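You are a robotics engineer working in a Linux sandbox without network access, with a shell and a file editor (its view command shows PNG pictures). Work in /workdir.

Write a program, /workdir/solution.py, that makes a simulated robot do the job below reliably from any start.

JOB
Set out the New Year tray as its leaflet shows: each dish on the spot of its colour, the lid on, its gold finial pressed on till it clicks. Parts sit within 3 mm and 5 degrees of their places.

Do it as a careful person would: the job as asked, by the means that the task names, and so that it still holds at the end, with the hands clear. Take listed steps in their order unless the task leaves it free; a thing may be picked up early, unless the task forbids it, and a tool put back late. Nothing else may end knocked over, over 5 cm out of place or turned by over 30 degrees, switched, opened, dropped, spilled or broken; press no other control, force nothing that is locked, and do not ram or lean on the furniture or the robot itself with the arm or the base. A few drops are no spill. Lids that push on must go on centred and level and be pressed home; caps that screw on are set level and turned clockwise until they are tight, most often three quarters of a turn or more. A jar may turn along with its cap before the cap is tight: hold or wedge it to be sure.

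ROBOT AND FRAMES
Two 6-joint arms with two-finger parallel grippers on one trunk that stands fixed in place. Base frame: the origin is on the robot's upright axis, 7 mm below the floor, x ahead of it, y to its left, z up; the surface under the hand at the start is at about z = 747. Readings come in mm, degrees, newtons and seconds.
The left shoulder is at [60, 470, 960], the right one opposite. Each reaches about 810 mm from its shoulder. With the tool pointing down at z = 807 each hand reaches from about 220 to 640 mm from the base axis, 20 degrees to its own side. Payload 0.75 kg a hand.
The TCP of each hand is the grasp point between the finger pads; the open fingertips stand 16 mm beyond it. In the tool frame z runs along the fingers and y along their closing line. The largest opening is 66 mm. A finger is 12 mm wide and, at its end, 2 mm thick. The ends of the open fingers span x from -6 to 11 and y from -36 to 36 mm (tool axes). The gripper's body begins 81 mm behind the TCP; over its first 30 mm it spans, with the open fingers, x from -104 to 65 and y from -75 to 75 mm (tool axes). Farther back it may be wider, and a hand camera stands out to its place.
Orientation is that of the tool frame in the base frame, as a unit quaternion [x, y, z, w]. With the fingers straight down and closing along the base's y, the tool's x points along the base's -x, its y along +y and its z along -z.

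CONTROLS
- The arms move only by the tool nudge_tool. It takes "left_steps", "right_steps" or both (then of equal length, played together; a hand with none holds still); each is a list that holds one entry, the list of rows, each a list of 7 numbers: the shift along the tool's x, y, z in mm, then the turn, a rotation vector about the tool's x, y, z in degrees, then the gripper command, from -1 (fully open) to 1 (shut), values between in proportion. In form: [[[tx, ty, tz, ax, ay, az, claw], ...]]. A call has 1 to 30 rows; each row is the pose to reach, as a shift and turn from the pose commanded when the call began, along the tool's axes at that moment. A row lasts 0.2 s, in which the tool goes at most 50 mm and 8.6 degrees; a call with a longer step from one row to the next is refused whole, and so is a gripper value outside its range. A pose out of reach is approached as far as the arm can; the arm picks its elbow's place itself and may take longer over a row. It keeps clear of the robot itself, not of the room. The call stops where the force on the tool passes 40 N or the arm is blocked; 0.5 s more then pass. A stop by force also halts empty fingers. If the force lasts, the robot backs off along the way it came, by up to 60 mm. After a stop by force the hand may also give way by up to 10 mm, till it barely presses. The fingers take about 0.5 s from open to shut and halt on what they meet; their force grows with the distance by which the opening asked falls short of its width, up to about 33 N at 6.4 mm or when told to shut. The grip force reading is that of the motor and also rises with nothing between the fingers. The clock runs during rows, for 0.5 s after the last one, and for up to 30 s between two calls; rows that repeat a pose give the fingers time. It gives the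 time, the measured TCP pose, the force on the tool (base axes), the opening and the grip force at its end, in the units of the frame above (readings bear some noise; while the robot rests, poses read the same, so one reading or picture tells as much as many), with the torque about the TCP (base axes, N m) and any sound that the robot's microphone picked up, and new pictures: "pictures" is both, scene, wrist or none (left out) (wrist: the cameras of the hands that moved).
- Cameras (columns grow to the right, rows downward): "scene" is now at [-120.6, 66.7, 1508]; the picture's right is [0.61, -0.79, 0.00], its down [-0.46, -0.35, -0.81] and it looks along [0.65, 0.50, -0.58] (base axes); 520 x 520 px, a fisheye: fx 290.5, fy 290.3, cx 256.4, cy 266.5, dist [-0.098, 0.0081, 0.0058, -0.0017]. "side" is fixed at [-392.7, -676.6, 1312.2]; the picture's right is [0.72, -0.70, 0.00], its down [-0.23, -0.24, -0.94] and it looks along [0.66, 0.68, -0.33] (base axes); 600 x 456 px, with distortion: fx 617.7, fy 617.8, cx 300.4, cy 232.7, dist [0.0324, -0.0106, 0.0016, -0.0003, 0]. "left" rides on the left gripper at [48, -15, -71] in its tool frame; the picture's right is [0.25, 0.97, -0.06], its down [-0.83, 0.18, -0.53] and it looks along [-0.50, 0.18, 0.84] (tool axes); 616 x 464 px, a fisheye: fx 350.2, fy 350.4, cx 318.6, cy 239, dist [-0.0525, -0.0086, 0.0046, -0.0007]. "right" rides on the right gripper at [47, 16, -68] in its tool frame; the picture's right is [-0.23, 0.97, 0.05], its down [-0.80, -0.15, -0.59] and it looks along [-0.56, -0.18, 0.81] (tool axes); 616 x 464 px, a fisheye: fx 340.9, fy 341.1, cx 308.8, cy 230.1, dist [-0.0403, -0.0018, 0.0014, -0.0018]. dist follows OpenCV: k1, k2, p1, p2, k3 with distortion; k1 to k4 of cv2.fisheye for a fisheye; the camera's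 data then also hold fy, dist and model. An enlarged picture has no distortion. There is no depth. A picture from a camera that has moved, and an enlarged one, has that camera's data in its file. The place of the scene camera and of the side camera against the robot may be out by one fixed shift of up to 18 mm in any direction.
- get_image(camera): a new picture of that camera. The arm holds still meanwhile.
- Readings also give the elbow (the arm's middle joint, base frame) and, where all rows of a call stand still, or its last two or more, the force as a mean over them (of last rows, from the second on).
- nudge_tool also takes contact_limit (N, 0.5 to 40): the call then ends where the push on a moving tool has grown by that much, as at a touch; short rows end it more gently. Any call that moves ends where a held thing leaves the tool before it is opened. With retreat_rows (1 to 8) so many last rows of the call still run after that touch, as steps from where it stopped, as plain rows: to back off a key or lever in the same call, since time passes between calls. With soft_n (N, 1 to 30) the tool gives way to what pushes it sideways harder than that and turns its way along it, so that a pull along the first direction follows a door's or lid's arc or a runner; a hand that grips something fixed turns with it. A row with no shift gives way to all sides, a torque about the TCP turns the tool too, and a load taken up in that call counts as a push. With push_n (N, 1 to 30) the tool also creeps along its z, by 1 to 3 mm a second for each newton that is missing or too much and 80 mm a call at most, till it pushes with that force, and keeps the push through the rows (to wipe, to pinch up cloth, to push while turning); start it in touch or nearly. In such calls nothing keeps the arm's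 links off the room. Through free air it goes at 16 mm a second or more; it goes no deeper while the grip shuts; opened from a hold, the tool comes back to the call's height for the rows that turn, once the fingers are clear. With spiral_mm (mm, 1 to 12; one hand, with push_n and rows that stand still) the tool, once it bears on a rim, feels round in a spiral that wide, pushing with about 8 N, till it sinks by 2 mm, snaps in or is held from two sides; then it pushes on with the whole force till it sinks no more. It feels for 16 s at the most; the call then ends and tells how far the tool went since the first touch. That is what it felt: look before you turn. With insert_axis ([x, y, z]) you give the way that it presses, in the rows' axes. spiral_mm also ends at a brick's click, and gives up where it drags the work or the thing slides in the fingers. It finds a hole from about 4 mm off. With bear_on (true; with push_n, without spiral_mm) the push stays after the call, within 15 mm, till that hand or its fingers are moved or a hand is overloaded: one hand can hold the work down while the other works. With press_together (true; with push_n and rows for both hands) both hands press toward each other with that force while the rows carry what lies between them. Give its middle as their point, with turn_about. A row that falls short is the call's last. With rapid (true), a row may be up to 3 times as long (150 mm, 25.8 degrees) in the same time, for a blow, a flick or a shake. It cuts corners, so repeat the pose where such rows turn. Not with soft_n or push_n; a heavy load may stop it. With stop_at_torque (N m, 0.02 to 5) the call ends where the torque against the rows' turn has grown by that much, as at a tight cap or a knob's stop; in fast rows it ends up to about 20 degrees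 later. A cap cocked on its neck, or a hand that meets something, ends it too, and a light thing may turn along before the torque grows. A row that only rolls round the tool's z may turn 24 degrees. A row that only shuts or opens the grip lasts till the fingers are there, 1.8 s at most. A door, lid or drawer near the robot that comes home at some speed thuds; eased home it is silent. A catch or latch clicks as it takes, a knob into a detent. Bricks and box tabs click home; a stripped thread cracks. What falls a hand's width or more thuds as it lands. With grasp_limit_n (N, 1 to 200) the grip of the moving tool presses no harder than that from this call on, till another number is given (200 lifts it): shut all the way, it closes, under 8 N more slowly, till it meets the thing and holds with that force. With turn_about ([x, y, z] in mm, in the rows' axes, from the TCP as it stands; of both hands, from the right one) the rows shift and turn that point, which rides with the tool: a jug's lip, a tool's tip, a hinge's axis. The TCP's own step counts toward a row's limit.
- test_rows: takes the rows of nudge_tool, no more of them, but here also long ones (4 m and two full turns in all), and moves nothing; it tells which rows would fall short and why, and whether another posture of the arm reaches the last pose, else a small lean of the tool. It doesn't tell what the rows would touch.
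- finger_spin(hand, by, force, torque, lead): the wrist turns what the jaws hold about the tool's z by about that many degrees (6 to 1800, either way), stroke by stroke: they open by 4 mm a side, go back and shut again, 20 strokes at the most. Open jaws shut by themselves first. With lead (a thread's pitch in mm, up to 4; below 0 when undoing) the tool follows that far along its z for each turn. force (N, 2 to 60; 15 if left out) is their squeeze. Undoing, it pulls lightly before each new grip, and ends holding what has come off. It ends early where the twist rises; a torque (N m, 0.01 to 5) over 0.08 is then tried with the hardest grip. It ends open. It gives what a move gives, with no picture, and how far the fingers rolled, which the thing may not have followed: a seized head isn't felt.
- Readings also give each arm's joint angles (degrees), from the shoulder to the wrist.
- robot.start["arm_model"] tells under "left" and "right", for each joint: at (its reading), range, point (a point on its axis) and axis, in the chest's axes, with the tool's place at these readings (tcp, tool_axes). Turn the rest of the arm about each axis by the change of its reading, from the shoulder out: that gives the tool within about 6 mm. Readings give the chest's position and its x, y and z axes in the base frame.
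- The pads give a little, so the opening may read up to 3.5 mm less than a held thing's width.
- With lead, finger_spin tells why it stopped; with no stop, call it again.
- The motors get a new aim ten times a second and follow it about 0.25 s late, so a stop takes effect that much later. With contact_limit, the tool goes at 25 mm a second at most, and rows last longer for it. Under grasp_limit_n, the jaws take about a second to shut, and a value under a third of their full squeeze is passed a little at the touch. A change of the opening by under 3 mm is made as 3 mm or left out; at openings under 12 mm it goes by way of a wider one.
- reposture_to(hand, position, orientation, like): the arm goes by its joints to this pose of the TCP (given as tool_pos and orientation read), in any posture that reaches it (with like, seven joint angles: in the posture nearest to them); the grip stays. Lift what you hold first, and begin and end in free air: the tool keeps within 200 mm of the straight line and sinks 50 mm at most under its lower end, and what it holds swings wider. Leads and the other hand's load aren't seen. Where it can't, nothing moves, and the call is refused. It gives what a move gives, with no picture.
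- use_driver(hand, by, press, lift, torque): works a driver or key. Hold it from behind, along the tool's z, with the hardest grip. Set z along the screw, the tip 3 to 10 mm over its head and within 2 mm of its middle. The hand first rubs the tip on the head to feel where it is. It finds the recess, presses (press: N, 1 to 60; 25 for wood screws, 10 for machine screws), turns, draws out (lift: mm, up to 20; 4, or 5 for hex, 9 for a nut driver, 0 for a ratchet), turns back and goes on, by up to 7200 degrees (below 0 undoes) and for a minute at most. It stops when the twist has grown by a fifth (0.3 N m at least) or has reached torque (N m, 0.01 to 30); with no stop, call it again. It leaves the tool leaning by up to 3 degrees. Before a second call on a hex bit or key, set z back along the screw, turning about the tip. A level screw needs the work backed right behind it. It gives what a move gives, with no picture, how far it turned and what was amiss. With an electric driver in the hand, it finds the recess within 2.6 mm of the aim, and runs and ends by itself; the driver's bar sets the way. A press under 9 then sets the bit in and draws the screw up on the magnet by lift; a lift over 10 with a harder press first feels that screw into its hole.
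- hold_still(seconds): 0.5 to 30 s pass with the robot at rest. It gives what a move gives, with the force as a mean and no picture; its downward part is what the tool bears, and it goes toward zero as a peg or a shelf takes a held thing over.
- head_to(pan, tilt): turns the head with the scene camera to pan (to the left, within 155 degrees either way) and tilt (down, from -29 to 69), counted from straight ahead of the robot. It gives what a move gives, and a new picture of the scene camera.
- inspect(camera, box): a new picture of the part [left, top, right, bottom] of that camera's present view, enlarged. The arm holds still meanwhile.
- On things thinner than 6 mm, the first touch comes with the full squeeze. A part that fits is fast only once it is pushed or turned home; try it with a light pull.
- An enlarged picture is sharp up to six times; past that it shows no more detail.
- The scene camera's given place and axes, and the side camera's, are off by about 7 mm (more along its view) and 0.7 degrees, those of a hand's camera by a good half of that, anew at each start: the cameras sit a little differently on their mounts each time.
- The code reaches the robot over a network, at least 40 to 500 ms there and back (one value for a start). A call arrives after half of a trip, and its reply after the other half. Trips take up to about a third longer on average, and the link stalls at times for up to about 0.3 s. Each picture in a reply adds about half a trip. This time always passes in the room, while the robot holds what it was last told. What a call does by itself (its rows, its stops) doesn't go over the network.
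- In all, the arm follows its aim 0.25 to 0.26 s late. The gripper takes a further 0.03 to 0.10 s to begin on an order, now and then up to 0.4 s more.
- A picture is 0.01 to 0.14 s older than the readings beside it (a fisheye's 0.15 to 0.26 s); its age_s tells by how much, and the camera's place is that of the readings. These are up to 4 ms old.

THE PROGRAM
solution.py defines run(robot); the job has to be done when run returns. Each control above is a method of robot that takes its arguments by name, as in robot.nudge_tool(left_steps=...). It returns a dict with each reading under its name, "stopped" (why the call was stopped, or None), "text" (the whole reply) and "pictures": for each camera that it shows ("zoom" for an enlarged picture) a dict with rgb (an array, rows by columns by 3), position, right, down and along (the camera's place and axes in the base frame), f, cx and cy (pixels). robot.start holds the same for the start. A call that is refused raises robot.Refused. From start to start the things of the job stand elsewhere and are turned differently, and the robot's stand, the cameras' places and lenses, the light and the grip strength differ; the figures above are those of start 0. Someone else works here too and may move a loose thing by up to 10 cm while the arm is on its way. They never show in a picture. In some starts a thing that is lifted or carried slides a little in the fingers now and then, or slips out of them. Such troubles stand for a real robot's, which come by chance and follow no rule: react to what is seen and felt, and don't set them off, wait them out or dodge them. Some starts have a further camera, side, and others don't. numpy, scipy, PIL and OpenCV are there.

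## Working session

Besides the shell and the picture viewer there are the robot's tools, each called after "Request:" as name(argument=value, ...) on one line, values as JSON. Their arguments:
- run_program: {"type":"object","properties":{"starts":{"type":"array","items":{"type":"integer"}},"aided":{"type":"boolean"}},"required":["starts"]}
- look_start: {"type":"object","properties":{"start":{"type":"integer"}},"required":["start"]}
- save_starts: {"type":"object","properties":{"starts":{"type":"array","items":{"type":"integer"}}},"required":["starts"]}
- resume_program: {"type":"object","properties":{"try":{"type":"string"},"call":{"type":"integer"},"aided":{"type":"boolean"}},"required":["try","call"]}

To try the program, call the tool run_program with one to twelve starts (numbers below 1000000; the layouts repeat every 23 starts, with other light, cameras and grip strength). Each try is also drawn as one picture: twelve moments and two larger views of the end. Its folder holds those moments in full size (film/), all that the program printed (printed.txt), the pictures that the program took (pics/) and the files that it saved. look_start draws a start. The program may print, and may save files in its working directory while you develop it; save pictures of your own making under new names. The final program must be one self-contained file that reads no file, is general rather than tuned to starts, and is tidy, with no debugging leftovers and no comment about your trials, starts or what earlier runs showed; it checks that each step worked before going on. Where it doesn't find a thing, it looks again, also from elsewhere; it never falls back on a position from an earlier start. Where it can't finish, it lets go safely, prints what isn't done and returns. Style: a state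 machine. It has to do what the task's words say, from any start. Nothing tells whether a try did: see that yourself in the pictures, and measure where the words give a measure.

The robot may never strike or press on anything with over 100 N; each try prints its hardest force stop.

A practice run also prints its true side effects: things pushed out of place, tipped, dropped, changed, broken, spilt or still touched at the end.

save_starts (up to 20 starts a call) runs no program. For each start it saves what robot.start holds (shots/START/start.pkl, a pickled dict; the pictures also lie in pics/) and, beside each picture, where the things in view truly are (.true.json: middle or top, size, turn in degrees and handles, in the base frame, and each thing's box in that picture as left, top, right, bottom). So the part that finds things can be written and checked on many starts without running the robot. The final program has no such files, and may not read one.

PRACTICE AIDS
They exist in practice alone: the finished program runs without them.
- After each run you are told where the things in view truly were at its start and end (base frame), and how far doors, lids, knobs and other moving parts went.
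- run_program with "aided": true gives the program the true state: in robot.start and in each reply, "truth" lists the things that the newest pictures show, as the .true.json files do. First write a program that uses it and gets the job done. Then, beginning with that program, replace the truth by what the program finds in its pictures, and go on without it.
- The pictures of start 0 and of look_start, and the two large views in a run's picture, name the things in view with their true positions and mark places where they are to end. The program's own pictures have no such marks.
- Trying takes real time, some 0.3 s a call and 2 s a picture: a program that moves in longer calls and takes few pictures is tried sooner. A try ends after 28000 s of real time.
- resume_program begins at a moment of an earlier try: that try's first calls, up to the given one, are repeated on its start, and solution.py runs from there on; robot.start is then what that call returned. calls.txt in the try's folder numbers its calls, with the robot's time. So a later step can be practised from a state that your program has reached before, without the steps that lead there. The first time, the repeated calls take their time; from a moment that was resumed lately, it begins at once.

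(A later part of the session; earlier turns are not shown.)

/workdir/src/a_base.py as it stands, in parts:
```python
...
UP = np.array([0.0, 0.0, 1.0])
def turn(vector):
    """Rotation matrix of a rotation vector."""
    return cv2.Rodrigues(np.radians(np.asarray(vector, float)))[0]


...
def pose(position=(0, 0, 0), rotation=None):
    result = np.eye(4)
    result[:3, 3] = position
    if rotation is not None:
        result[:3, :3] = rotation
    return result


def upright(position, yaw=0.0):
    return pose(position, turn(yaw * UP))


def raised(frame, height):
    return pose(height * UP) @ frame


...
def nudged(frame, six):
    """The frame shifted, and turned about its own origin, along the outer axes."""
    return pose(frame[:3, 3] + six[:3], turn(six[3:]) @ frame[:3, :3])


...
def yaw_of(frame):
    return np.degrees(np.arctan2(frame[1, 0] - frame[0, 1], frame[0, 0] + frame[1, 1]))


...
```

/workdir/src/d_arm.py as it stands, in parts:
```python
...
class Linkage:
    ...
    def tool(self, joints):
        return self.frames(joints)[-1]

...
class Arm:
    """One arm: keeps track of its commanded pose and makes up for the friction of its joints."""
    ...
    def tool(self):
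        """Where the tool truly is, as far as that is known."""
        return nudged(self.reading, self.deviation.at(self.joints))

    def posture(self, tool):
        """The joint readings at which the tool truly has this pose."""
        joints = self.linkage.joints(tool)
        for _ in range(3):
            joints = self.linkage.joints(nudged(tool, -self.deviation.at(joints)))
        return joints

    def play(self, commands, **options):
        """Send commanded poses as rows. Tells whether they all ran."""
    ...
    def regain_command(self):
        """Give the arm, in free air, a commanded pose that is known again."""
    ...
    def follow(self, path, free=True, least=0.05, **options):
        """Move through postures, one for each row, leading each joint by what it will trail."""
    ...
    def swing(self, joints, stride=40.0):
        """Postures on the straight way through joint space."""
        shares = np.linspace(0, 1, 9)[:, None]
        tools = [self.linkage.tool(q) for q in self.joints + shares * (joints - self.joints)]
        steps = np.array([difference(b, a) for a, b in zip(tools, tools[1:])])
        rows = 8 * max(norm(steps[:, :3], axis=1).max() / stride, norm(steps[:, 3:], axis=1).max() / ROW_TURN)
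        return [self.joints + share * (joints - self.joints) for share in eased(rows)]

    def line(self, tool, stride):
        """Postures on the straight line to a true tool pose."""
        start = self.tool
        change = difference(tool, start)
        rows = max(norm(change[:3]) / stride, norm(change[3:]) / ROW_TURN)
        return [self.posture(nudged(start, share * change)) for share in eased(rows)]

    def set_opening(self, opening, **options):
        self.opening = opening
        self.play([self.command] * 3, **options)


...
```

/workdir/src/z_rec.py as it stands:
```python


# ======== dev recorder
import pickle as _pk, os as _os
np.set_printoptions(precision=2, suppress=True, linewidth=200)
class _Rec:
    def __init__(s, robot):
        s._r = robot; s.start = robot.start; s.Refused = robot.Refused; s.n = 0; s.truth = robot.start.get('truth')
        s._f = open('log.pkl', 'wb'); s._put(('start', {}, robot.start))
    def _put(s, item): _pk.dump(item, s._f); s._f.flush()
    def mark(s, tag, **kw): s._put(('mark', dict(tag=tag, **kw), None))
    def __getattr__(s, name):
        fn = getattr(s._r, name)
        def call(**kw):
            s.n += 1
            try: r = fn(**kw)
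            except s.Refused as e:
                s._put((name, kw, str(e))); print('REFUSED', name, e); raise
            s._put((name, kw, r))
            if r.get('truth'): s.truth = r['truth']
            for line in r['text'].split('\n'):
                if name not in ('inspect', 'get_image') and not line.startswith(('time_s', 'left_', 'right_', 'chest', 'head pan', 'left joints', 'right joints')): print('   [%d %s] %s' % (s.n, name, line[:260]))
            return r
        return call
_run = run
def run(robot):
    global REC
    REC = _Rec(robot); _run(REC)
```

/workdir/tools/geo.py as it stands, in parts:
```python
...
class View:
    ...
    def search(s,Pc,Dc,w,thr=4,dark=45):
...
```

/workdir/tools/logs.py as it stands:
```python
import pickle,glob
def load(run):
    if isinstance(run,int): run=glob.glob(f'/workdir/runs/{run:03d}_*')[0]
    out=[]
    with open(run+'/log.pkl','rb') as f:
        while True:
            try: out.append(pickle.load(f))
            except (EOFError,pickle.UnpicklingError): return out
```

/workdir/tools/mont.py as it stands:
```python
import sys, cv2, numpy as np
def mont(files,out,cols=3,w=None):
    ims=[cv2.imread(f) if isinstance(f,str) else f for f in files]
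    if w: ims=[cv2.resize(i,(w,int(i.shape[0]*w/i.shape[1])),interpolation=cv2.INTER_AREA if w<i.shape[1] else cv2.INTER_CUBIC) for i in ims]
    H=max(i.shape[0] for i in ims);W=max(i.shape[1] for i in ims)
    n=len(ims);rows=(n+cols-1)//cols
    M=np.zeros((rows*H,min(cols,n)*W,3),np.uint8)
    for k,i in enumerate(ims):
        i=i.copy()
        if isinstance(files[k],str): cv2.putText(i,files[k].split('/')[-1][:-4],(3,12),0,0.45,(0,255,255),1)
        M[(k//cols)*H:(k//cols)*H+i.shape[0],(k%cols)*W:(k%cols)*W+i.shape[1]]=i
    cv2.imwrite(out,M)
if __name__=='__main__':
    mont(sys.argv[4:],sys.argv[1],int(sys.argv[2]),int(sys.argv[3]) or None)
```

```bash
cd /workdir && python3 exp/tray.py 2>&1 | tail -n 7
```

```text
left cam err [1.89 3.85 3.31] [-3.51  0.47  0.37] tcp err [ 1.2  -0.36  2.11] [20.6, 9.8, 0.0, 98.8, 0.2, 72.0, 20.5]
left cam err [2.84 4.73 3.14] [-3.48  0.36  0.65] tcp err [2.22 0.77 2.02] [18.6, 21.8, 0.0, 91.0, 0.1, 68.0, 18.6]
left cam err [1.81 5.8  3.27] [-2.29  0.49  1.36] tcp err [1.02 5.66 1.99] [20.8, 14.2, 0.0, 108.0, -15.0, 36.4, 31.3]
left cam err [-0.12  6.87  4.19] [-3.14  0.61  0.76] tcp err [-1.54  2.6   1.81] [15.2, 18.0, 0.0, 97.1, 0.0, 65.2, 104.9]
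left cam err [-3.02  4.94  1.46] [-3.37  0.97  0.89] tcp err [-4.28 -0.11  2.19] [18.5, 16.8, 0.0, 100.2, 0.2, 64.0, 175.0]
left cam err [0.4  6.97 4.6 ] [-3.13  0.49  0.73] tcp err [-0.86  2.84  1.98] [14.9, 19.9, 0.0, 94.3, 0.5, 66.2, 91.7]
left cam err [ 0.18  1.58 -0.19] [-3.73  0.44  0.7 ] tcp err [ 0.18 -2.71  2.51] [21.2, 20.4, 0.0, 93.3, 0.3, 66.4, -51.7]
```

```bash
cd /workdir && cat > exp/phys.py <<'E'
DOWN=np.diag([-1.,1,-1]);S=226/216;Z=759
def zoom(robot,cam,P,half):
    p=PICS[cam];d=np.array(P)-p['position'];x,y,z=d@p['right'],d@p['down'],d@p['along'];r=np.hypot(x,y)
    if cam=='side': m=1/z
    else: t=np.arctan2(r,z);k=p['dist'];m=t*(1+k[0]*t**2+k[1]*t**4+k[2]*t**6+k[3]*t**8)/r
    u=np.array([p['cx']+p['f']*m*x,p['cy']+p['fy']*m*y]);robot.inspect(camera=cam,box=[*map(int,u-half),*map(int,u+half)])
def tr(robot,name,near):
    t=min([t for t in robot.truth if name in t['name']],key=lambda t:norm(np.array(t['centre'])[:2]-near[:2]));return t
def st(a,tag): print(tag,'read',a.tool[:3,3],'gap',a.gap,'grip',a.reply[a.side+'_gripper_force'],'F',a.force,'t',a.reply['time_s'])
def goto(a,T,stride=20,n=2):
    for k in range(n): a.follow(a.line(T,stride))
def carry(robot,a,name,P0,G,goal,opening,rel,lift=60,close=dict(),zc=17*S):
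    T=P0@G;a.follow(a.swing(a.posture(raised(T,90))));a.set_opening(opening);goto(a,raised(T,20),n=3);robot.mark('hover');robot.get_image(camera=a.side)
    goto(a,T,5,1);st(a,'down');print('want',T[:3,3]);a.set_opening(0,**close);a.set_opening(0);st(a,'shut');robot.mark('shut');robot.get_image(camera=a.side);print(tr(robot,name,P0[:3,3]))
    goto(a,raised(T,lift),10,1);st(a,'up');robot.mark('up');robot.get_image(camera=a.side);print(tr(robot,name,P0[:3,3]));zoom(robot,'side',a.tool[:3,3]-30*UP,50)
    T=goal@G;a.follow(a.swing(a.posture(raised(T,lift))));H=raised(T,22 if 'lid' not in name else 40)
    for k in range(3):
        goto(a,H,n=2);robot.mark('over');robot.get_image(camera=a.side);t=tr(robot,name,goal[:3,3]);print(t)
        e=np.r_[goal[:2,3]-t['centre'][:2],0,0,0,0];H=nudged(a.tool,e)
    H[2,3]=T[2,3];goto(a,H,3,1);st(a,'placed');print('want',T[:3,3],goal[:3,3],yaw_of(goal));robot.mark('placed');robot.get_image(camera=a.side);print(tr(robot,name,goal[:3,3]))
    if rel is None: return
    a.set_opening(rel);st(a,'open');goto(a,raised(H,50),8,1);robot.mark('left');robot.get_image(camera=a.side);print(tr(robot,name,goal[:3,3]))
def pinch(point,yaw,depth,top=34):
    return pose([point[0]*S,point[1]*S,top*S-depth],turn(UP*yaw)@DOWN)@pose([-4,0,-16])
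def run(robot):
    global PICS
    L,R=Arm(robot,'left'),Arm(robot,'right');PICS=dict(robot.start['pictures'])
    L.deviation.at=lambda q:np.array([0,1,2,-3.3,.5,.7])
    for a in(L,R):
        a.regain_command(); a.park=np.array([0,0,70,0,110.,0]); a.follow(a.swing(a.park))
    PICS['scene']=robot.head_to(pan=25,tilt=45)['pictures']['scene']
    W=upright([467,334,Z],-75);slot=lambda k:W@upright([0,0,8*S],45*k)@pose([66.35*S,0,0])
    carry(robot,L,'roast',upright([369,130,Z],4),pinch([0,23.6],22.5,9),slot(1),24,8)
    carry(robot,L,'sesame',upright([472,141,Z],-40),pinch([30.3,9],95.6,11),slot(2),24,8)
    carry(robot,L,'roll',upright([570,170,Z],-151),pinch([0,-23.6],180-22.5,7),slot(0),24,7)
    carry(robot,L,'window lid',upright([409,628,Z],0),pinch([0,0],0,10,57),upright([467,334,Z+8*S],0),30,30,lift=70)
    carry(robot,L,'finial',upright([299,355,Z],0),pinch([0,0],0,13,29),upright([467,334,Z+(8+57)*S],0),50,None,lift=100)
    a=L;print(a.play([a.command]*10,push_n=20,spiral_mm=4));st(a,'pressed');print(a.reply['text']);robot.mark('pressed');robot.get_image(camera='left');print([t for t in robot.truth if 'lid' in t['name']]);zoom(robot,'side',a.tool[:3,3]-30*UP,50)
    a.set_opening(50);goto(a,raised(a.tool,80),10,1);robot.get_image(camera='left');zoom(robot,'side',a.tool[:3,3]-100*UP,50)
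E
cat src/a_base.py src/d_arm.py exp/phys.py src/z_rec.py > solution.py
```

```text
(no output)
```

Request:
run_program(starts=[0], aided=true)

```text
start 0: the program ran to its end; ended at 268 s after 153 calls; force stops 1, the hardest at 49 N; side effects: festive base is still touched; picture: runs/009_start0/film.png
truly, at the start (base frame, mm): new year tray middle [467.0, 334.0, 771.0], turned -75.0 degrees; candy cup middle [489.0, 45.0, 777.0], turned -113.0 degrees; peanut roll dish middle [563.0, 41.0, 777.0], turned 85.0 degrees; roast peanut dish middle [383.0, -66.0, 777.0], turned 148.0 degrees; sesame ball dish middle [634.0, -42.0, 777.0], turned 157.0 degrees; green pea dish middle [487.0, -76.0, 777.0], turned -132.0 degrees; peanut roll dish middle [570.0, 170.0, 777.0], turned -151.0 degrees; roast peanut dish middle [369.0, 130.0, 777.0], turned 4.0 degrees; sesame ball dish middle [472.0, 141.0, 777.0], turned -40.0 degrees; green pea dish middle [386.0, 27.0, 777.0], turned -107.0 degrees; window lid middle [409.0, 628.0, 789.0], turned 156.0 degrees; lid finial middle [299.0, 355.0, 774.0], turned 112.0 degrees; new year tray board middle [451.0, 288.0, 753.0], turned -84.0 degrees; new year tray leaflet middle [741.0, 406.0, 880.0], turned -81.0 degrees
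truly, at the end (base frame, mm): new year tray middle [478.0, 329.0, 771.0], turned -74.0 degrees; candy cup middle [489.0, 45.0, 777.0], turned -113.0 degrees; peanut roll dish middle [563.0, 41.0, 777.0], turned 85.0 degrees; roast peanut dish middle [379.0, -78.0, 777.0], turned 158.0 degrees; sesame ball dish middle [634.0, -42.0, 777.0], turned 157.0 degrees; green pea dish middle [487.0, -76.0, 777.0], turned -132.0 degrees; peanut roll dish middle [497.0, 262.0, 785.0], turned -74.0 degrees; roast peanut dish middle [538.0, 296.0, 785.0], turned -29.0 degrees; sesame ball dish middle [544.0, 348.0, 785.0], turned 16.0 degrees; green pea dish middle [358.0, 2.0, 777.0], turned -101.0 degrees; window lid middle [410.0, 628.0, 789.0], turned 155.0 degrees; lid finial middle [469.0, 323.0, 783.0], turned 111.0 degrees; new year tray board middle [451.0, 288.0, 753.0], turned -84.0 degrees; new year tray leaflet middle [741.0, 406.0, 880.0], turned -81.0 degrees
. ] gap 29.7 grip 32.9 F [ 0.6  0.2 -2.3] t 232.4
{'name': 'lid finial', 'centre': [300.0, 352.0, 874.0], 'size': [31.0, 31.0, 30.0], 'yaw': 111.0, 'tilt': 1, 'foot_top_z': [859.0, 890.0]}
{'name': 'lid finial', 'centre': [467.0, 332.0, 864.0], 'size': [31.0, 31.0, 30.0], 'yaw': 110.0, 'tilt': 1, 'foot_top_z': [848.0, 879.0]}
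{'name': 'lid finial', 'centre': [467.0, 333.0, 863.0], 'size': [31.0, 31.0, 30.0], 'yaw': 110.0, 'tilt': 1, 'foot_top_z': [847.0, 879.0]}
{'name': 'lid finial', 'centre': [467.0, 334.0, 863.0], 'size': [31.0, 31.0, 30.0], 'yaw': 110.0, 'tilt': 2, 'foot_top_z': [847.0, 879.0]}
placed read [468.3 333.3 858.6] gap 29.7 grip 33.3 F [1.3 0.3 0.3] t 248.1
want [471.   334.   860.35] [467.   334.   827.01] 0.0
{'name': 'lid finial', 'centre': [465.0, 333.0, 841.0], 'size': [31.0, 31.0, 30.0], 'yaw': 111.0, 'tilt': 2, 'foot_top_z': [825.0, 857.0]}
   [147 nudge_tool] the left tool went since the first touch: [-7.2, -6.0, 0.0]
True
pressed read [460.6 327.6 800.5] gap 29.7 grip 32.8 F [0.59 0.07 7.19] t 263.7
time_s: 263.7
left_tool_pos: [460.6, 326.6, 798.5]
left_orientation: [0.011, 1.0, 0.023, 0.003]
left_force: [1.2, -1.9, 9.7]
left_mean force: [0.59, 0.07, 7.19]
left_moment: [0.07, -0.01, -0.02]
left_finger_gap: 29.7
left_gripper_force: 32.8
left_joint angles: [20.9, 29.4, 0.0, 100.9, -3.2, 50.4, 21.7]
left_elbow: [246.0, 398.8, 1192.0]
right_tool_pos: [346.2, -468.6, 1163.1]
right_orientation: [-0.002, 1.0, -0.001, -0.008]
right_force: [1.6, -0.2, -0.4]
right_mean force: [0.55, 0.0, 0.56]
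right_moment: [0.03, 0.05, 0.03]
right_finger_gap: 66.0
right_gripper_force: 0.0
right_joint angles: [0.3, -10.2, 0.0, 81.3, -0.1, 109.8, 0.0]
right_elbow: [65.8, -470.1, 1266.1]
left joints allow a turn about the tool's z of: [190.0, -150.0]
the left tool went since the first touch: [-7.2, -6.0, 0.0]
chest position: [-0.2, -0.0, 959.9]
chest axes: [[1.0, 0.0, 0.0001], [0.0, 1.0, 0.0001], [-0.0001, -0.0001, 1.0]]
head pan, tilt: [25.0, 44.9]
[{'name': 'window lid', 'centre': [410.0, 628.0, 789.0], 'size': [226.0, 226.0, 60.0], 'yaw': 155.0, 'tilt': 0, 'foot_top_z': [759.0, 819.0]}, {'name': 'lid finial', 'centre': [458.0, 328.0, 783.0], 'size': [31.0, 31.0, 30.0], 'yaw': 110.0, 'tilt': 1, 'foot_top_z': [767.0, 799.0]}]
   [151 nudge_tool] stops so far: 1, the hardest at 49 N
   [151 nudge_tool] stopped in row 3 (left hand): the force on the tool passed its limit at 49 N (the readings are from after the stop); the commanded pose is now the measured one
```

```bash
cd /workdir && sed -e "s/'size'.*'yaw'/yaw/; s/{'name': //; s/'centre'://; s/'foot_top_z'://" runs/009_start0/printed.txt | head -n 76 | cut -c1-170; ls runs/009_start0/pics
```

```text
down read [371.  156.9 800.4] gap 24.4 grip 0.1 F [ 0.  -0.7  0.7] t 23.4
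want [370.86 156.42 801.57]
shut read [371.2 157.2 800.1] gap 2.3 grip 32.7 F [ 0.5  -0.64  4.27] t 26.5
'roast peanut dish',  [369.0, 133.0, 777.0], yaw: 5.0, 'tilt': 0,  [759.0, 795.0]}
up read [369.8 159.2 848.2] gap 2.0 grip 33.2 F [-0.7  0.2 -3.1] t 29.8
'roast peanut dish',  [365.0, 135.0, 824.0], yaw: 4.0, 'tilt': 3,  [804.0, 844.0]}
'roast peanut dish',  [527.0, 299.0, 807.0], yaw: -30.0, 'tilt': 0,  [789.0, 825.0]}
'roast peanut dish',  [527.0, 299.0, 807.0], yaw: -30.0, 'tilt': 0,  [789.0, 825.0]}
'roast peanut dish',  [527.0, 299.0, 807.0], yaw: -30.0, 'tilt': 0,  [789.0, 825.0]}
placed read [542.8 319.  809.7] gap 2.0 grip 32.8 F [ 0.5 -0.4  0.8] t 45.5
want [543.43 320.15 809.94] [527.12 299.29 767.37] -30.00000000000001
'roast peanut dish',  [527.0, 299.0, 786.0], yaw: -30.0, 'tilt': 0,  [768.0, 804.0]}
open read [542.8 319.9 808.7] gap 8.2 grip 0.0 F [-0.47  0.21  0.71] t 47.9
'roast peanut dish',  [527.0, 300.0, 785.0], yaw: -30.0, 'tilt': 0,  [768.0, 803.0]}
down read [504.5 131.3 798.5] gap 24.1 grip 0.0 F [ 1.5 -0.6  0.7] t 63.2
want [504.6  131.14 799.57]
shut read [504.1 131.7 797.1] gap 2.0 grip 33.1 F [ 2.83 -2.    8.61] t 66.2
'sesame ball dish',  [470.0, 142.0, 778.0], yaw: -40.0, 'tilt': 2,  [759.0, 797.0]}
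up read [505.  131.6 858.9] gap 2.0 grip 32.6 F [ 0.5 -0.1 -3. ] t 69.5
'sesame ball dish',  [471.0, 142.0, 839.0], yaw: -40.0, 'tilt': 1,  [821.0, 858.0]}
'sesame ball dish',  [533.0, 353.0, 808.0], yaw: 15.0, 'tilt': 0,  [790.0, 826.0]}
'sesame ball dish',  [534.0, 353.0, 809.0], yaw: 15.0, 'tilt': 0,  [791.0, 827.0]}
'sesame ball dish',  [537.0, 350.0, 810.0], yaw: 15.0, 'tilt': 1,  [791.0, 828.0]}
placed read [558.9 373.  808.3] gap 2.0 grip 33.0 F [ 2.1 -0.9  0.8] t 85.6
want [560.83 373.01 807.94] [534.06 351.97 767.37] 14.999999999999996
'sesame ball dish',  [533.0, 352.0, 787.0], yaw: 15.0, 'tilt': 1,  [768.0, 805.0]}
open read [558.3 373.7 807.5] gap 8.2 grip 0.1 F [ 0.83 -0.36  1.11] t 87.6
'sesame ball dish',  [533.0, 352.0, 785.0], yaw: 15.0, 'tilt': 0,  [768.0, 803.0]}
down read [560.3 192.7 802. ] gap 24.1 grip 0.2 F [-2.2  0.   1.1] t 104.1
want [562.   192.05 803.57]
shut read [560.5 192.5 801.4] gap 2.0 grip 33.0 F [-1.18  0.47  3.15] t 107.2
'peanut roll dish',  [569.0, 172.0, 777.0], yaw: -152.0, 'tilt': 0,  [759.0, 795.0]}
up read [562.6 192.1 865.3] gap 2.0 grip 32.7 F [ 0.2  0.  -2.3] t 110.4
'peanut roll dish',  [571.0, 171.0, 841.0], yaw: -152.0, 'tilt': 0,  [823.0, 859.0]}
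'peanut roll dish',  [481.0, 271.0, 808.0], yaw: -75.0, 'tilt': 2,  [789.0, 827.0]}
'peanut roll dish',  [485.0, 267.0, 808.0], yaw: -75.0, 'tilt': 2,  [789.0, 826.0]}
'peanut roll dish',  [485.0, 267.0, 808.0], yaw: -75.0, 'tilt': 2,  [789.0, 827.0]}
placed read [464.2 261.8 811.3] gap 2.0 grip 32.5 F [ 0.6 -0.8  0.1] t 127.1
want [461.64 264.52 811.94] [484.97 266.94 767.37] -75.0
'peanut roll dish',  [485.0, 267.0, 786.0], yaw: -75.0, 'tilt': 2,  [767.0, 805.0]}
open read [464.1 261.5 810.5] gap 6.3 grip 0.1 F [ 1.01 -0.33  0.72] t 129.2
'peanut roll dish',  [485.0, 267.0, 785.0], yaw: -75.0, 'tilt': 0,  [768.0, 803.0]}
down read [412.9 628.  824.7] gap 30.4 grip 0.1 F [-0.1 -0.1  3.3] t 145.4
want [413.   628.   824.64]
shut read [412.8 626.6 824.5] gap 11.6 grip 32.9 F [-1.04 -1.2   5.8 ] t 148.4
'window lid',  [409.0, 626.0, 789.0], yaw: 156.0, 'tilt': 0,  [759.0, 819.0]}
   [100 nudge_tool] stopped in row 7 (left hand): the held thing left the tool; the commanded pose is now the measured one
up read [414.  629.7 883.6] gap 0.0 grip 25.1 F [ 0.  -0.5 -2. ] t 151.2
'window lid',  [410.0, 628.0, 789.0], yaw: 155.0, 'tilt': 0,  [759.0, 819.0]}
'window lid',  [410.0, 628.0, 789.0], yaw: 155.0, 'tilt': 0,  [759.0, 819.0]}
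'window lid',  [410.0, 628.0, 789.0], yaw: 155.0, 'tilt': 0,  [759.0, 819.0]}
'window lid',  [410.0, 628.0, 789.0], yaw: 155.0, 'tilt': 0,  [759.0, 819.0]}
placed read [294.8  -9.8 815.5] gap 0.0 grip 24.7 F [-1.5  2.3 -0.5] t 199.7
want [471.   334.   833.01] [467.   334.   767.37] 0.0
'window lid',  [410.0, 628.0, 789.0], yaw: 155.0, 'tilt': 0,  [759.0, 819.0]}
open read [294.6  -9.6 814.7] gap 30.0 grip 0.0 F [ 0.73 -1.5  -0.25] t 201.8
'window lid',  [410.0, 628.0, 789.0], yaw: 155.0, 'tilt': 0,  [759.0, 819.0]}
down read [302.3 354.1 792.7] gap 50.2 grip 0.0 F [0.4 0.  1.1] t 225.3
want [303.   355.   792.34]
shut read [302.5 354.1 792.6] gap 29.7 grip 32.7 F [-0.05  0.87  4.7 ] t 228.5
'lid finial',  [299.0, 355.0, 774.0], yaw: 111.0, 'tilt': 0,  [759.0, 790.0]}
up read [304.5 354.5 893. ] gap 29.7 grip 32.9 F [ 0.6  0.2 -2.3] t 232.4
'lid finial',  [300.0, 352.0, 874.0], yaw: 111.0, 'tilt': 1,  [859.0, 890.0]}
'lid finial',  [467.0, 332.0, 864.0], yaw: 110.0, 'tilt': 1,  [848.0, 879.0]}
'lid finial',  [467.0, 333.0, 863.0], yaw: 110.0, 'tilt': 1,  [847.0, 879.0]}
'lid finial',  [467.0, 334.0, 863.0], yaw: 110.0, 'tilt': 2,  [847.0, 879.0]}
placed read [468.3 333.3 858.6] gap 29.7 grip 33.3 F [1.3 0.3 0.3] t 248.1
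want [471.   334.   860.35] [467.   334.   827.01] 0.0
'lid finial',  [465.0, 333.0, 841.0], yaw: 111.0, 'tilt': 2,  [825.0, 857.0]}
   [147 nudge_tool] the left tool went since the first touch: [-7.2, -6.0, 0.0]
True
pressed read [460.6 327.6 800.5] gap 29.7 grip 32.8 F [0.59 0.07 7.19] t 263.7
time_s: 263.7
left_tool_pos: [460.6, 326.6, 798.5]
left_orientation: [0.011, 1.0, 0.023, 0.003]
left_force: [1.2, -1.9, 9.7]
000_left.json
000_left.png
000_right.json
000_right.png
000_scene.json
000_scene.png
000_side.json
000_side.png
006_scene.json
006_scene.png
013_left.json
013_left.png
019_left.json
019_left.png
021_left.json
021_left.png
022_zoom.json
022_zoom.png
027_left.json
027_left.png
031_left.json
031_left.png
034_left.json
034_left.png
037_left.json
037_left.png
041_left.json
041_left.png
048_left.json
048_left.png
053_left.json
053_left.png
056_left.json
056_left.png
057_zoom.json
057_zoom.png
062_left.json
062_left.png
065_left.json
065_left.png
069_left.json
069_left.png
071_left.json
071_left.png
075_left.json
075_left.png
083_left.json
083_left.png
088_left.json
088_left.png
090_left.json
090_left.png
091_zoom.json
091_zoom.png
096_left.json
096_left.png
100_left.json
100_left.png
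103_left.json
103_left.png
105_left.json
105_left.png
109_left.json
109_left.png
116_left.json
116_left.png
121_left.json
121_left.png
123_left.json
123_left.png
124_zoom.json
124_zoom.png
129_left.json
129_left.png
133_left.json
133_left.png
137_left.json
137_left.png
144_left.json
144_left.png
149_left.json
149_left.png
155_left.json
155_left.png
160_left.json
160_left.png
162_left.json
162_left.png
163_zoom.json
163_zoom.png
168_left.json
168_left.png
171_left.json
171_left.png
174_left.json
174_left.png
176_left.json
176_left.png
179_left.json
179_left.png
180_zoom.json
180_zoom.png
183_left.json
183_left.png
184_zoom.json
184_zoom.png
```

View /workdir/runs/009_start0/film.png

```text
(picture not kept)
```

```bash
cd /workdir/runs/009_start0/pics && python3 /workdir/tools/mont.py /tmp/m1.png 3 560 013_left.png 019_left.png 027_left.png 037_left.png 065_left.png 100_left.png 116_left.png 121_left.png 162_left.png
```

```text
(no output)
```

View /tmp/m1.png

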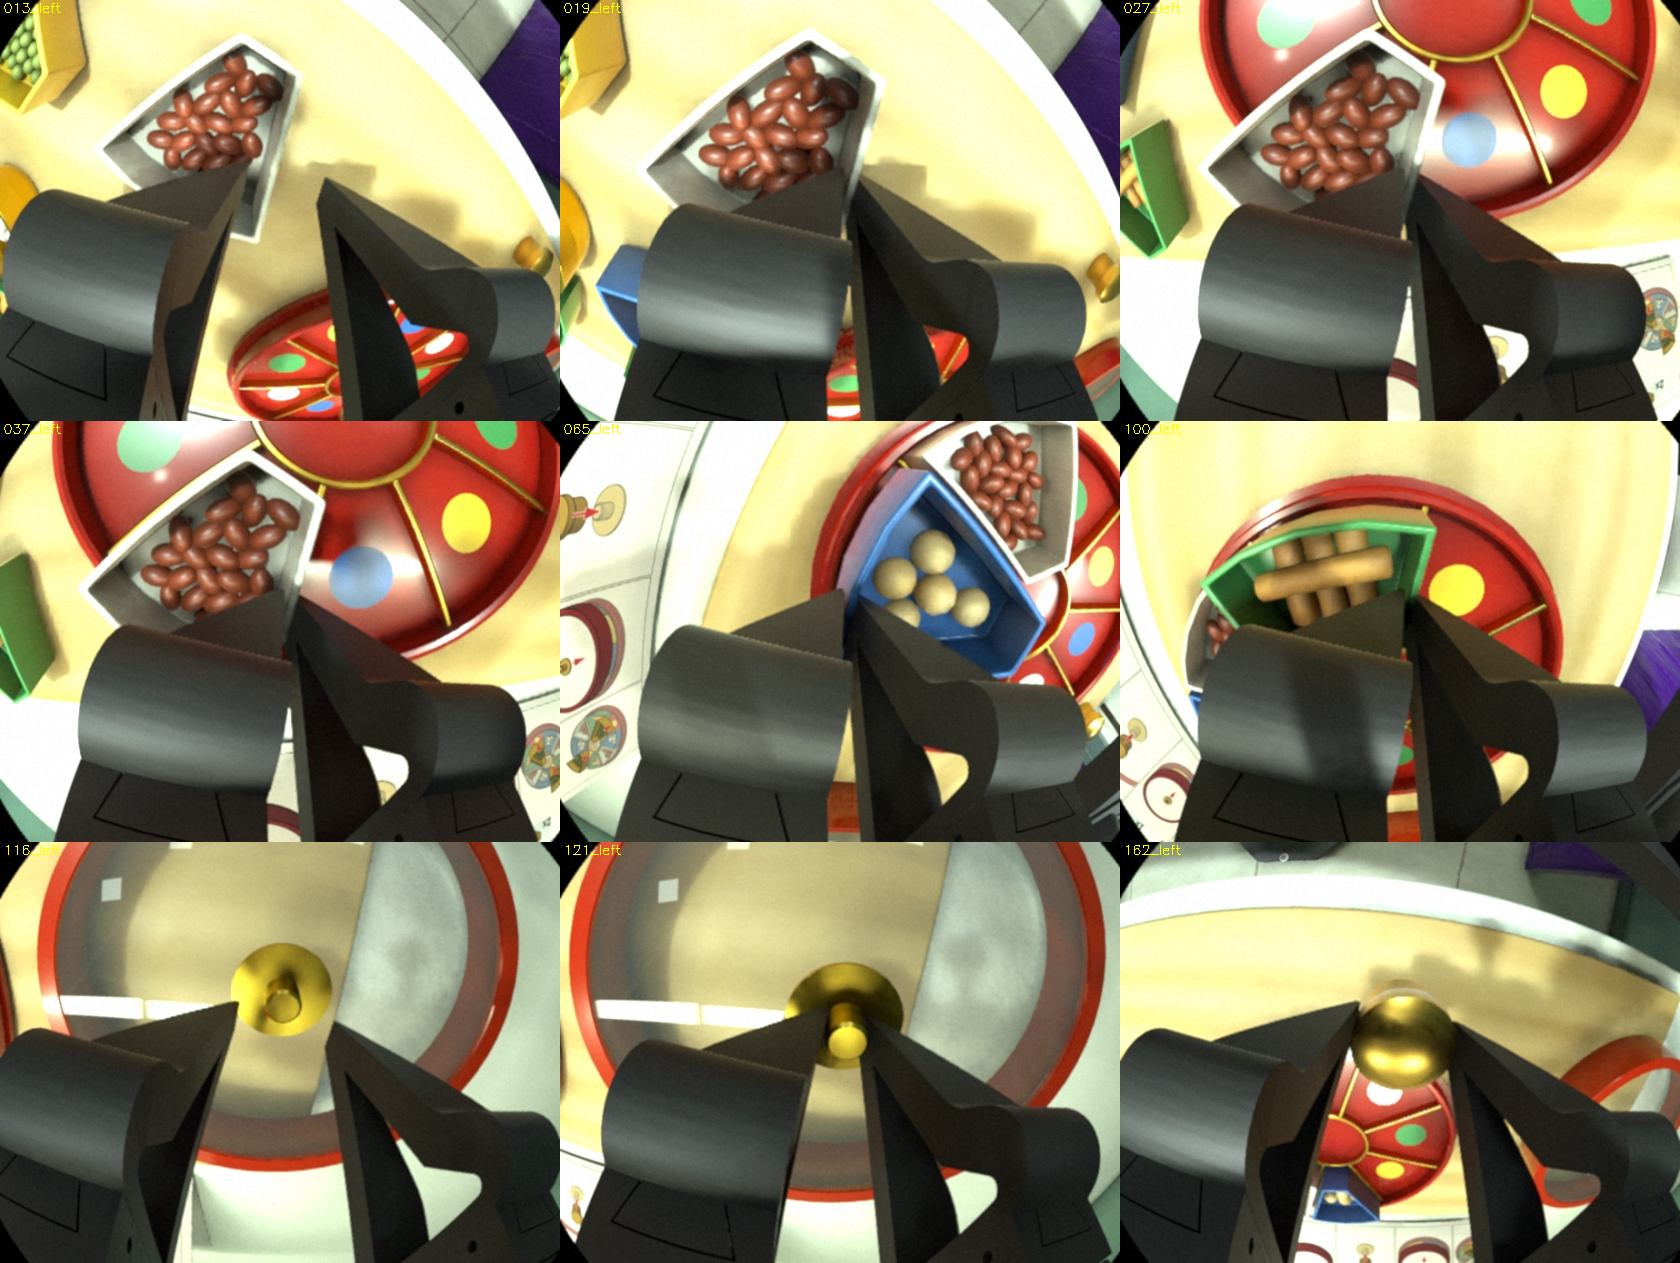

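```bash
cd /workdir && python3 - <<'E'
s=open('exp/phys.py').read()
import re
s='\n'.join(l for l in s.split('\n') if not re.search(r"carry\(robot,L,'(roast|sesame|roll)",l))
s=s.replace("    goto(a,raised(T,lift),10,1);st(a,'up')","    for h in (5,10,20,40): goto(a,raised(T,h),5,1);a.set_opening(0);st(a,'lift');robot.get_image(camera='left');print(tr(robot,name,P0[:3,3]))\n    goto(a,raised(T,lift),10,1);assert a.gap>1;st(a,'up')")
s=s.replace("pinch([0,0],0,10,57)","pinch([0,0],0,11.5,57)@pose([1.5,0,0])").replace(";print(a.reply['text'])","")
open('exp/phys2.py','w').write(s)
E
cat src/a_base.py src/d_arm.py exp/phys2.py src/z_rec.py > solution.py
```

```text
(no output)
```

Request:
run_program(starts=[0], aided=true)

```text
start 0: the program ran to its end; ended at 138 s after 89 calls; force stops 0; side effects: none; picture: runs/010_start0/film.png
truly, at the start (base frame, mm): new year tray middle [467.0, 334.0, 771.0], turned -75.0 degrees; candy cup middle [489.0, 45.0, 777.0], turned -113.0 degrees; peanut roll dish middle [563.0, 41.0, 777.0], turned 85.0 degrees; roast peanut dish middle [383.0, -66.0, 777.0], turned 148.0 degrees; sesame ball dish middle [634.0, -42.0, 777.0], turned 157.0 degrees; green pea dish middle [487.0, -76.0, 777.0], turned -132.0 degrees; peanut roll dish middle [570.0, 170.0, 777.0], turned -151.0 degrees; roast peanut dish middle [369.0, 130.0, 777.0], turned 4.0 degrees; sesame ball dish middle [472.0, 141.0, 777.0], turned -40.0 degrees; green pea dish middle [386.0, 27.0, 777.0], turned -107.0 degrees; window lid middle [409.0, 628.0, 789.0], turned 156.0 degrees; lid finial middle [299.0, 355.0, 774.0], turned 112.0 degrees; new year tray board middle [451.0, 288.0, 753.0], turned -84.0 degrees; new year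 tray leaflet middle [741.0, 406.0, 880.0], turned -81.0 degrees
truly, at the end (base frame, mm): new year tray middle [467.0, 332.0, 771.0], turned -76.0 degrees; candy cup middle [489.0, 45.0, 777.0], turned -113.0 degrees; peanut roll dish middle [563.0, 41.0, 777.0], turned 85.0 degrees; roast peanut dish middle [383.0, -66.0, 777.0], turned 148.0 degrees; sesame ball dish middle [634.0, -42.0, 777.0], turned 157.0 degrees; green pea dish middle [487.0, -76.0, 777.0], turned -132.0 degrees; peanut roll dish middle [570.0, 170.0, 777.0], turned -151.0 degrees; roast peanut dish middle [369.0, 130.0, 777.0], turned 4.0 degrees; sesame ball dish middle [472.0, 141.0, 777.0], turned -40.0 degrees; green pea dish middle [386.0, 27.0, 777.0], turned -107.0 degrees; window lid middle [466.0, 332.0, 797.0], turned 156.0 degrees; lid finial middle [466.0, 332.0, 830.0], turned 110.0 degrees; new year tray board middle [451.0, 288.0, 753.0], turned -84.0 degrees; new year tray leaflet middle [741.0, 406.0, 880.0], turned -81.0 degrees
49.8 grip 0.0 F [-0.4 -1.   1. ] t 76.7
want [303.   355.   792.34]
shut read [304.4 354.8 792.7] gap 29.7 grip 32.7 F [-0.42  0.54  4.97] t 79.9
{'name': 'lid finial', 'centre': [299.0, 356.0, 774.0], 'size': [31.0, 31.0, 30.0], 'yaw': 112.0, 'tilt': 0, 'foot_top_z': [759.0, 790.0]}
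lift read [303.2 355.7 798. ] gap 29.7 grip 32.7 F [ 1.74 -0.56 -1.93] t 83.0
{'name': 'lid finial', 'centre': [298.0, 357.0, 780.0], 'size': [31.0, 31.0, 30.0], 'yaw': 112.0, 'tilt': 0, 'foot_top_z': [765.0, 795.0]}
lift read [305.9 354.2 804.4] gap 29.7 grip 32.9 F [ 0.05  0.09 -1.88] t 86.1
{'name': 'lid finial', 'centre': [301.0, 355.0, 786.0], 'size': [31.0, 31.0, 30.0], 'yaw': 111.0, 'tilt': 0, 'foot_top_z': [771.0, 801.0]}
lift read [304.2 355.  812.4] gap 29.7 grip 33.2 F [ 2.09 -0.97 -1.8 ] t 89.8
{'name': 'lid finial', 'centre': [299.0, 356.0, 794.0], 'size': [31.0, 31.0, 30.0], 'yaw': 111.0, 'tilt': 0, 'foot_top_z': [779.0, 809.0]}
lift read [304.8 354.7 832.9] gap 29.7 grip 32.9 F [-0.17  0.06 -2.54] t 93.9
{'name': 'lid finial', 'centre': [299.0, 354.0, 814.0], 'size': [31.0, 31.0, 30.0], 'yaw': 111.0, 'tilt': 0, 'foot_top_z': [799.0, 830.0]}
up read [303.6 355.  893.4] gap 29.7 grip 32.8 F [ 0.2  0.3 -2.3] t 97.0
{'name': 'lid finial', 'centre': [297.0, 353.0, 875.0], 'size': [31.0, 31.0, 30.0], 'yaw': 111.0, 'tilt': 1, 'foot_top_z': [859.0, 891.0]}
{'name': 'lid finial', 'centre': [465.0, 335.0, 863.0], 'size': [31.0, 31.0, 30.0], 'yaw': 111.0, 'tilt': 1, 'foot_top_z': [847.0, 878.0]}
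{'name': 'lid finial', 'centre': [466.0, 335.0, 862.0], 'size': [31.0, 31.0, 30.0], 'yaw': 111.0, 'tilt': 1, 'foot_top_z': [847.0, 878.0]}
{'name': 'lid finial', 'centre': [467.0, 334.0, 861.0], 'size': [31.0, 31.0, 30.0], 'yaw': 111.0, 'tilt': 1, 'foot_top_z': [845.0, 877.0]}
placed read [473.  334.3 859.3] gap 29.7 grip 32.7 F [-0.2 -0.1  1.4] t 112.6
want [471.   334.   860.35] [467.   334.   827.01] 0.0
{'name': 'lid finial', 'centre': [468.0, 334.0, 841.0], 'size': [31.0, 31.0, 30.0], 'yaw': 111.0, 'tilt': 2, 'foot_top_z': [826.0, 857.0]}
   [83 nudge_tool] the left tool went since the first touch: [-3.3, -2.7, 0.1]
True
pressed read [470.  331.9 848.1] gap 29.7 grip 32.8 F [0.26 0.14 8.66] t 131.3
[{'name': 'window lid', 'centre': [466.0, 332.0, 797.0], 'size': [226.0, 226.0, 60.0], 'yaw': 156.0, 'tilt': 0, 'foot_top_z': [768.0, 827.0]}, {'name': 'lid finial', 'centre': [465.0, 332.0, 830.0], 'size': [31.0, 31.0, 30.0], 'yaw': 111.0, 'tilt': 0, 'foot_top_z': [815.0, 845.0]}]
```

```bash
cd /workdir && sed -e "s/'size'[^y]*'yaw'/yaw/g; s/{'name': //; s/'centre'://; s/'foot_top_z'://" runs/010_start0/printed.txt | head -n 36| cut -c1-170
```

```text
down read [411.7 629.4 824. ] gap 30.0 grip 0.1 F [-1.4  0.  15.5] t 22.4
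want [411.5  628.   823.14]
shut read [412.1 629.6 824.2] gap 11.6 grip 33.0 F [-1.73 -0.59 10.99] t 25.4
'window lid',  [409.0, 629.0, 789.0], yaw: 156.0, 'tilt': 0,  [759.0, 819.0]}
lift read [410.3 628.8 824.7] gap 11.6 grip 32.6 F [-1.93 -0.54 -2.17] t 28.5
'window lid',  [407.0, 628.0, 789.0], yaw: 156.0, 'tilt': 0,  [759.0, 819.0]}
lift read [409.3 628.4 826.3] gap 11.6 grip 33.5 F [-1.17 -0.64 -2.79] t 32.1
'window lid',  [406.0, 628.0, 791.0], yaw: 156.0, 'tilt': 1,  [759.0, 823.0]}
lift read [410.2 629.1 838.4] gap 11.6 grip 33.3 F [ 0.98  0.6  -3.72] t 36.2
'window lid',  [407.0, 629.0, 803.0], yaw: 156.0, 'tilt': 1,  [771.0, 834.0]}
lift read [412.8 628.8 863.6] gap 11.6 grip 32.8 F [ 1.21  0.72 -3.64] t 40.6
'window lid',  [410.0, 628.0, 828.0], yaw: 155.0, 'tilt': 0,  [797.0, 858.0]}
up read [411.6 628.8 892.3] gap 11.6 grip 33.6 F [ 0.6  0.6 -4.4] t 43.1
'window lid',  [410.0, 628.0, 857.0], yaw: 155.0, 'tilt': 0,  [826.0, 887.0]}
'window lid',  [463.0, 335.0, 835.0], yaw: 155.0, 'tilt': 2,  [800.0, 870.0]}
'window lid',  [468.0, 334.0, 834.0], yaw: 155.0, 'tilt': 2,  [798.0, 869.0]}
'window lid',  [467.0, 335.0, 833.0], yaw: 155.0, 'tilt': 2,  [797.0, 868.0]}
placed read [473.4 334.9 832.4] gap 11.6 grip 33.4 F [ 0.  -0.2  0.8] t 60.0
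want [469.5  334.   831.51] [467.   334.   767.37] 0.0
'window lid',  [468.0, 335.0, 798.0], yaw: 156.0, 'tilt': 0,  [768.0, 829.0]}
open read [473.4 335.6 831.6] gap 29.7 grip 0.0 F [-0.18 -0.1   2.24] t 62.1
'window lid',  [468.0, 335.0, 797.0], yaw: 156.0, 'tilt': 0,  [768.0, 827.0]}
down read [304.7 354.5 793.2] gap 49.8 grip 0.0 F [-0.4 -1.   1. ] t 76.7
want [303.   355.   792.34]
shut read [304.4 354.8 792.7] gap 29.7 grip 32.7 F [-0.42  0.54  4.97] t 79.9
'lid finial',  [299.0, 356.0, 774.0], yaw: 112.0, 'tilt': 0,  [759.0, 790.0]}
lift read [303.2 355.7 798. ] gap 29.7 grip 32.7 F [ 1.74 -0.56 -1.93] t 83.0
'lid finial',  [298.0, 357.0, 780.0], yaw: 112.0, 'tilt': 0,  [765.0, 795.0]}
lift read [305.9 354.2 804.4] gap 29.7 grip 32.9 F [ 0.05  0.09 -1.88] t 86.1
'lid finial',  [301.0, 355.0, 786.0], yaw: 111.0, 'tilt': 0,  [771.0, 801.0]}
lift read [304.2 355.  812.4] gap 29.7 grip 33.2 F [ 2.09 -0.97 -1.8 ] t 89.8
'lid finial',  [299.0, 356.0, 794.0], yaw: 111.0, 'tilt': 0,  [779.0, 809.0]}
lift read [304.8 354.7 832.9] gap 29.7 grip 32.9 F [-0.17  0.06 -2.54] t 93.9
'lid finial',  [299.0, 354.0, 814.0], yaw: 111.0, 'tilt': 0,  [799.0, 830.0]}
up read [303.6 355.  893.4] gap 29.7 grip 32.8 F [ 0.2  0.3 -2.3] t 97.0
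'lid finial',  [297.0, 353.0, 875.0], yaw: 111.0, 'tilt': 1,  [859.0, 891.0]}
```

```bash
cd /workdir && tail -n 16 runs/010_start0/calls.txt | cut -c1-150; cat > exp/phys3.py <<'E'
def st(a,tag): print(tag,'read',a.reading[:3,3],'gap',a.gap,'F',a.force,'t',a.reply['time_s'])
def run(robot):
    a=Arm(robot,'left');a.opening=0
    for k in range(12):
        a.play([raised(a.command,-2),raised(a.command,-4),raised(a.command,-4),raised(a.command,-4)],pictures='wrist');st(a,k)
        print([(t['centre'],t['foot_top_z']) for t in robot.truth if 'lid' in t['name']])
        if a.force[2]>30:break
E
cat src/a_base.py src/d_arm.py exp/phys3.py src/z_rec.py > solution.py
```

```text
74 104.0 s get_image
75 105.4 s nudge_tool
76 106.5 s nudge_tool
77 106.8 s get_image
78 108.2 s nudge_tool
79 109.3 s nudge_tool
80 109.7 s get_image
81 112.6 s nudge_tool
82 112.9 s get_image
83 131.3 s nudge_tool
84 131.6 s get_image
85 132.0 s inspect
86 133.8 s nudge_tool
87 137.0 s nudge_tool
88 137.3 s get_image
89 137.7 s inspect
```

Request:
resume_program(try="010_start0", call=83, aided=true)

```text
start 0: the program ran to its end; ended at 140 s after 5 calls; force stops 0; side effects: festive knob is still touched; picture: runs/011_start0/film.png
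truly, at the start (base frame, mm): new year tray middle [467.0, 334.0, 771.0], turned -75.0 degrees; candy cup middle [489.0, 45.0, 777.0], turned -113.0 degrees; peanut roll dish middle [563.0, 41.0, 777.0], turned 85.0 degrees; roast peanut dish middle [383.0, -66.0, 777.0], turned 148.0 degrees; sesame ball dish middle [634.0, -42.0, 777.0], turned 157.0 degrees; green pea dish middle [487.0, -76.0, 777.0], turned -132.0 degrees; peanut roll dish middle [570.0, 170.0, 777.0], turned -151.0 degrees; roast peanut dish middle [369.0, 130.0, 777.0], turned 4.0 degrees; sesame ball dish middle [472.0, 141.0, 777.0], turned -40.0 degrees; green pea dish middle [386.0, 27.0, 777.0], turned -107.0 degrees; window lid middle [409.0, 628.0, 789.0], turned 156.0 degrees; lid finial middle [299.0, 355.0, 774.0], turned 112.0 degrees; new year tray board middle [451.0, 288.0, 753.0], turned -84.0 degrees; new year tray leaflet middle [741.0, 406.0, 880.0], turned -81.0 degrees
truly, at the end (base frame, mm): new year tray middle [467.0, 332.0, 771.0], turned -76.0 degrees; candy cup middle [489.0, 45.0, 777.0], turned -113.0 degrees; peanut roll dish middle [563.0, 41.0, 777.0], turned 85.0 degrees; roast peanut dish middle [383.0, -66.0, 777.0], turned 148.0 degrees; sesame ball dish middle [634.0, -42.0, 777.0], turned 157.0 degrees; green pea dish middle [487.0, -76.0, 777.0], turned -132.0 degrees; peanut roll dish middle [570.0, 170.0, 777.0], turned -151.0 degrees; roast peanut dish middle [369.0, 130.0, 777.0], turned 4.0 degrees; sesame ball dish middle [472.0, 140.0, 777.0], turned -40.0 degrees; green pea dish middle [386.0, 26.0, 777.0], turned -107.0 degrees; window lid middle [468.0, 330.0, 797.0], turned 156.0 degrees; lid finial middle [468.0, 330.0, 829.0],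 turned 112.0 degrees; new year tray board middle [451.0, 288.0, 753.0], turned -84.0 degrees; new year tray leaflet middle [741.0, 406.0, 880.0], turned -81.0 degrees
0 read [470.3 331.1 845.6] gap 29.7 F [ 1.05  2.67 14.63] t 132.9
[([466.0, 332.0, 797.0], [768.0, 827.0]), ([465.0, 332.0, 830.0], [815.0, 845.0])]
1 read [470.9 330.8 845.6] gap 29.7 F [-1.02  4.52 19.4 ] t 134.7
[([466.0, 332.0, 797.0], [768.0, 827.0]), ([466.0, 332.0, 830.0], [814.0, 845.0])]
   [3 nudge_tool] heard: snap
2 read [471.6 330.3 844.7] gap 29.7 F [-3.27  4.43 23.18] t 136.5
[([466.0, 331.0, 797.0], [768.0, 827.0]), ([466.0, 331.0, 829.0], [814.0, 844.0])]
3 read [472.1 329.9 844.6] gap 29.7 F [-5.24  4.49 29.59] t 138.3
[([467.0, 331.0, 797.0], [768.0, 827.0]), ([467.0, 331.0, 829.0], [814.0, 844.0])]
4 read [473.2 329.  844.5] gap 29.7 F [-7.53  5.73 36.48] t 140.0
[([468.0, 330.0, 797.0], [768.0, 827.0]), ([468.0, 330.0, 829.0], [814.0, 844.0])]
```

```bash
cd /workdir
python3 - <<'E'
import sys; sys.path[:0]=['tools']
from logs import *
from mont import mont
L=load(11);r=L[3][2];print({k:v for k,v in r.items() if k not in('pictures','truth','text') and not k.startswith(('right','chest'))})
L=load(9);print([r['stopped'] for n,k,r in L if r and r.get('stopped')])
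L=load(7);ims=[]
for n,k,r in L:
    if n=='inspect': p=r['pictures']['zoom'];print(k,p['rgb'].shape,{a:b for a,b in p.items() if a!='rgb'});ims.append(p['rgb'][...,::-1])
mont(ims,'/tmp/m1.png',2)
E
```

```text
{'stopped': None, 'time_s': 136.5, 'left_tool_pos': [471.6, 330.3, 844.7], 'left_orientation': [-0.003, 0.999, 0.033, 0.009], 'left_force': [-3.1, 4.9, 24.7], 'left_mean force': [-3.27, 4.43, 23.18], 'left_moment': [0.21, 0.25, 0.0], 'left_finger_gap': 29.7, 'left_gripper_force': 33.3, 'left_joint angles': [20.5, 25.5, 0.0, 96.9, -4.5, 58.1, 23.2], 'left_elbow': [231.1, 405.9, 1204.9], "left joints allow a turn about the tool's z of": [190.0, -150.0], 'head pan, tilt': [25.0, 44.9], 'heard': 'snap'}
['stopped in row 7 (left hand): the held thing left the tool; the commanded pose is now the measured one', 'stopped in row 3 (left hand): the force on the tool passed its limit at 49 N (the readings are from after the stop); the commanded pose is now the measured one']
{'camera': 'scene', 'box': [167, 215, 299, 320]} (520, 520, 3) {'position': array([-113.2,   34.2, 1490.7]), 'right': array([ 0.343 , -0.9393,  0.    ]), 'down': array([-0.6635, -0.2423, -0.7078]), 'along': array([ 0.6649,  0.2428, -0.7064]), 'f': 1009.4, 'cx': 423.4, 'cy': 275.8, 'age_s': 0.219}
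{'camera': 'scene', 'box': [239, 232, 368, 352]} (520, 520, 3) {'position': array([-113.2,   34.2, 1490.7]), 'right': array([ 0.343 , -0.9393,  0.    ]), 'down': array([-0.6635, -0.2423, -0.7078]), 'along': array([ 0.6649,  0.2428, -0.7064]), 'f': 1025.6, 'cx': 132.8, 'cy': 173.4, 'age_s': 0.226}
{'camera': 'scene', 'box': [325, 253, 428, 375]} (520, 520, 3) {'position': array([-113.2,   34.2, 1490.7]), 'right': array([ 0.343 , -0.9393,  0.    ]), 'down': array([-0.6635, -0.2423, -0.7078]), 'along': array([ 0.6649,  0.2428, -0.7064]), 'f': 942.1, 'cx': -164.2, 'cy': 72.9, 'age_s': 0.223}
{'camera': 'scene', 'box': [264, 167, 408, 279]} (520, 520, 3) {'position': array([-113.2,   34.2, 1490.7]), 'right': array([ 0.343 , -0.9393,  0.    ]), 'down': array([-0.6635, -0.2423, -0.7078]), 'along': array([ 0.6649,  0.2428, -0.7064]), 'f': 830.7, 'cx': 29.5, 'cy': 436.9, 'age_s': 0.231}
```

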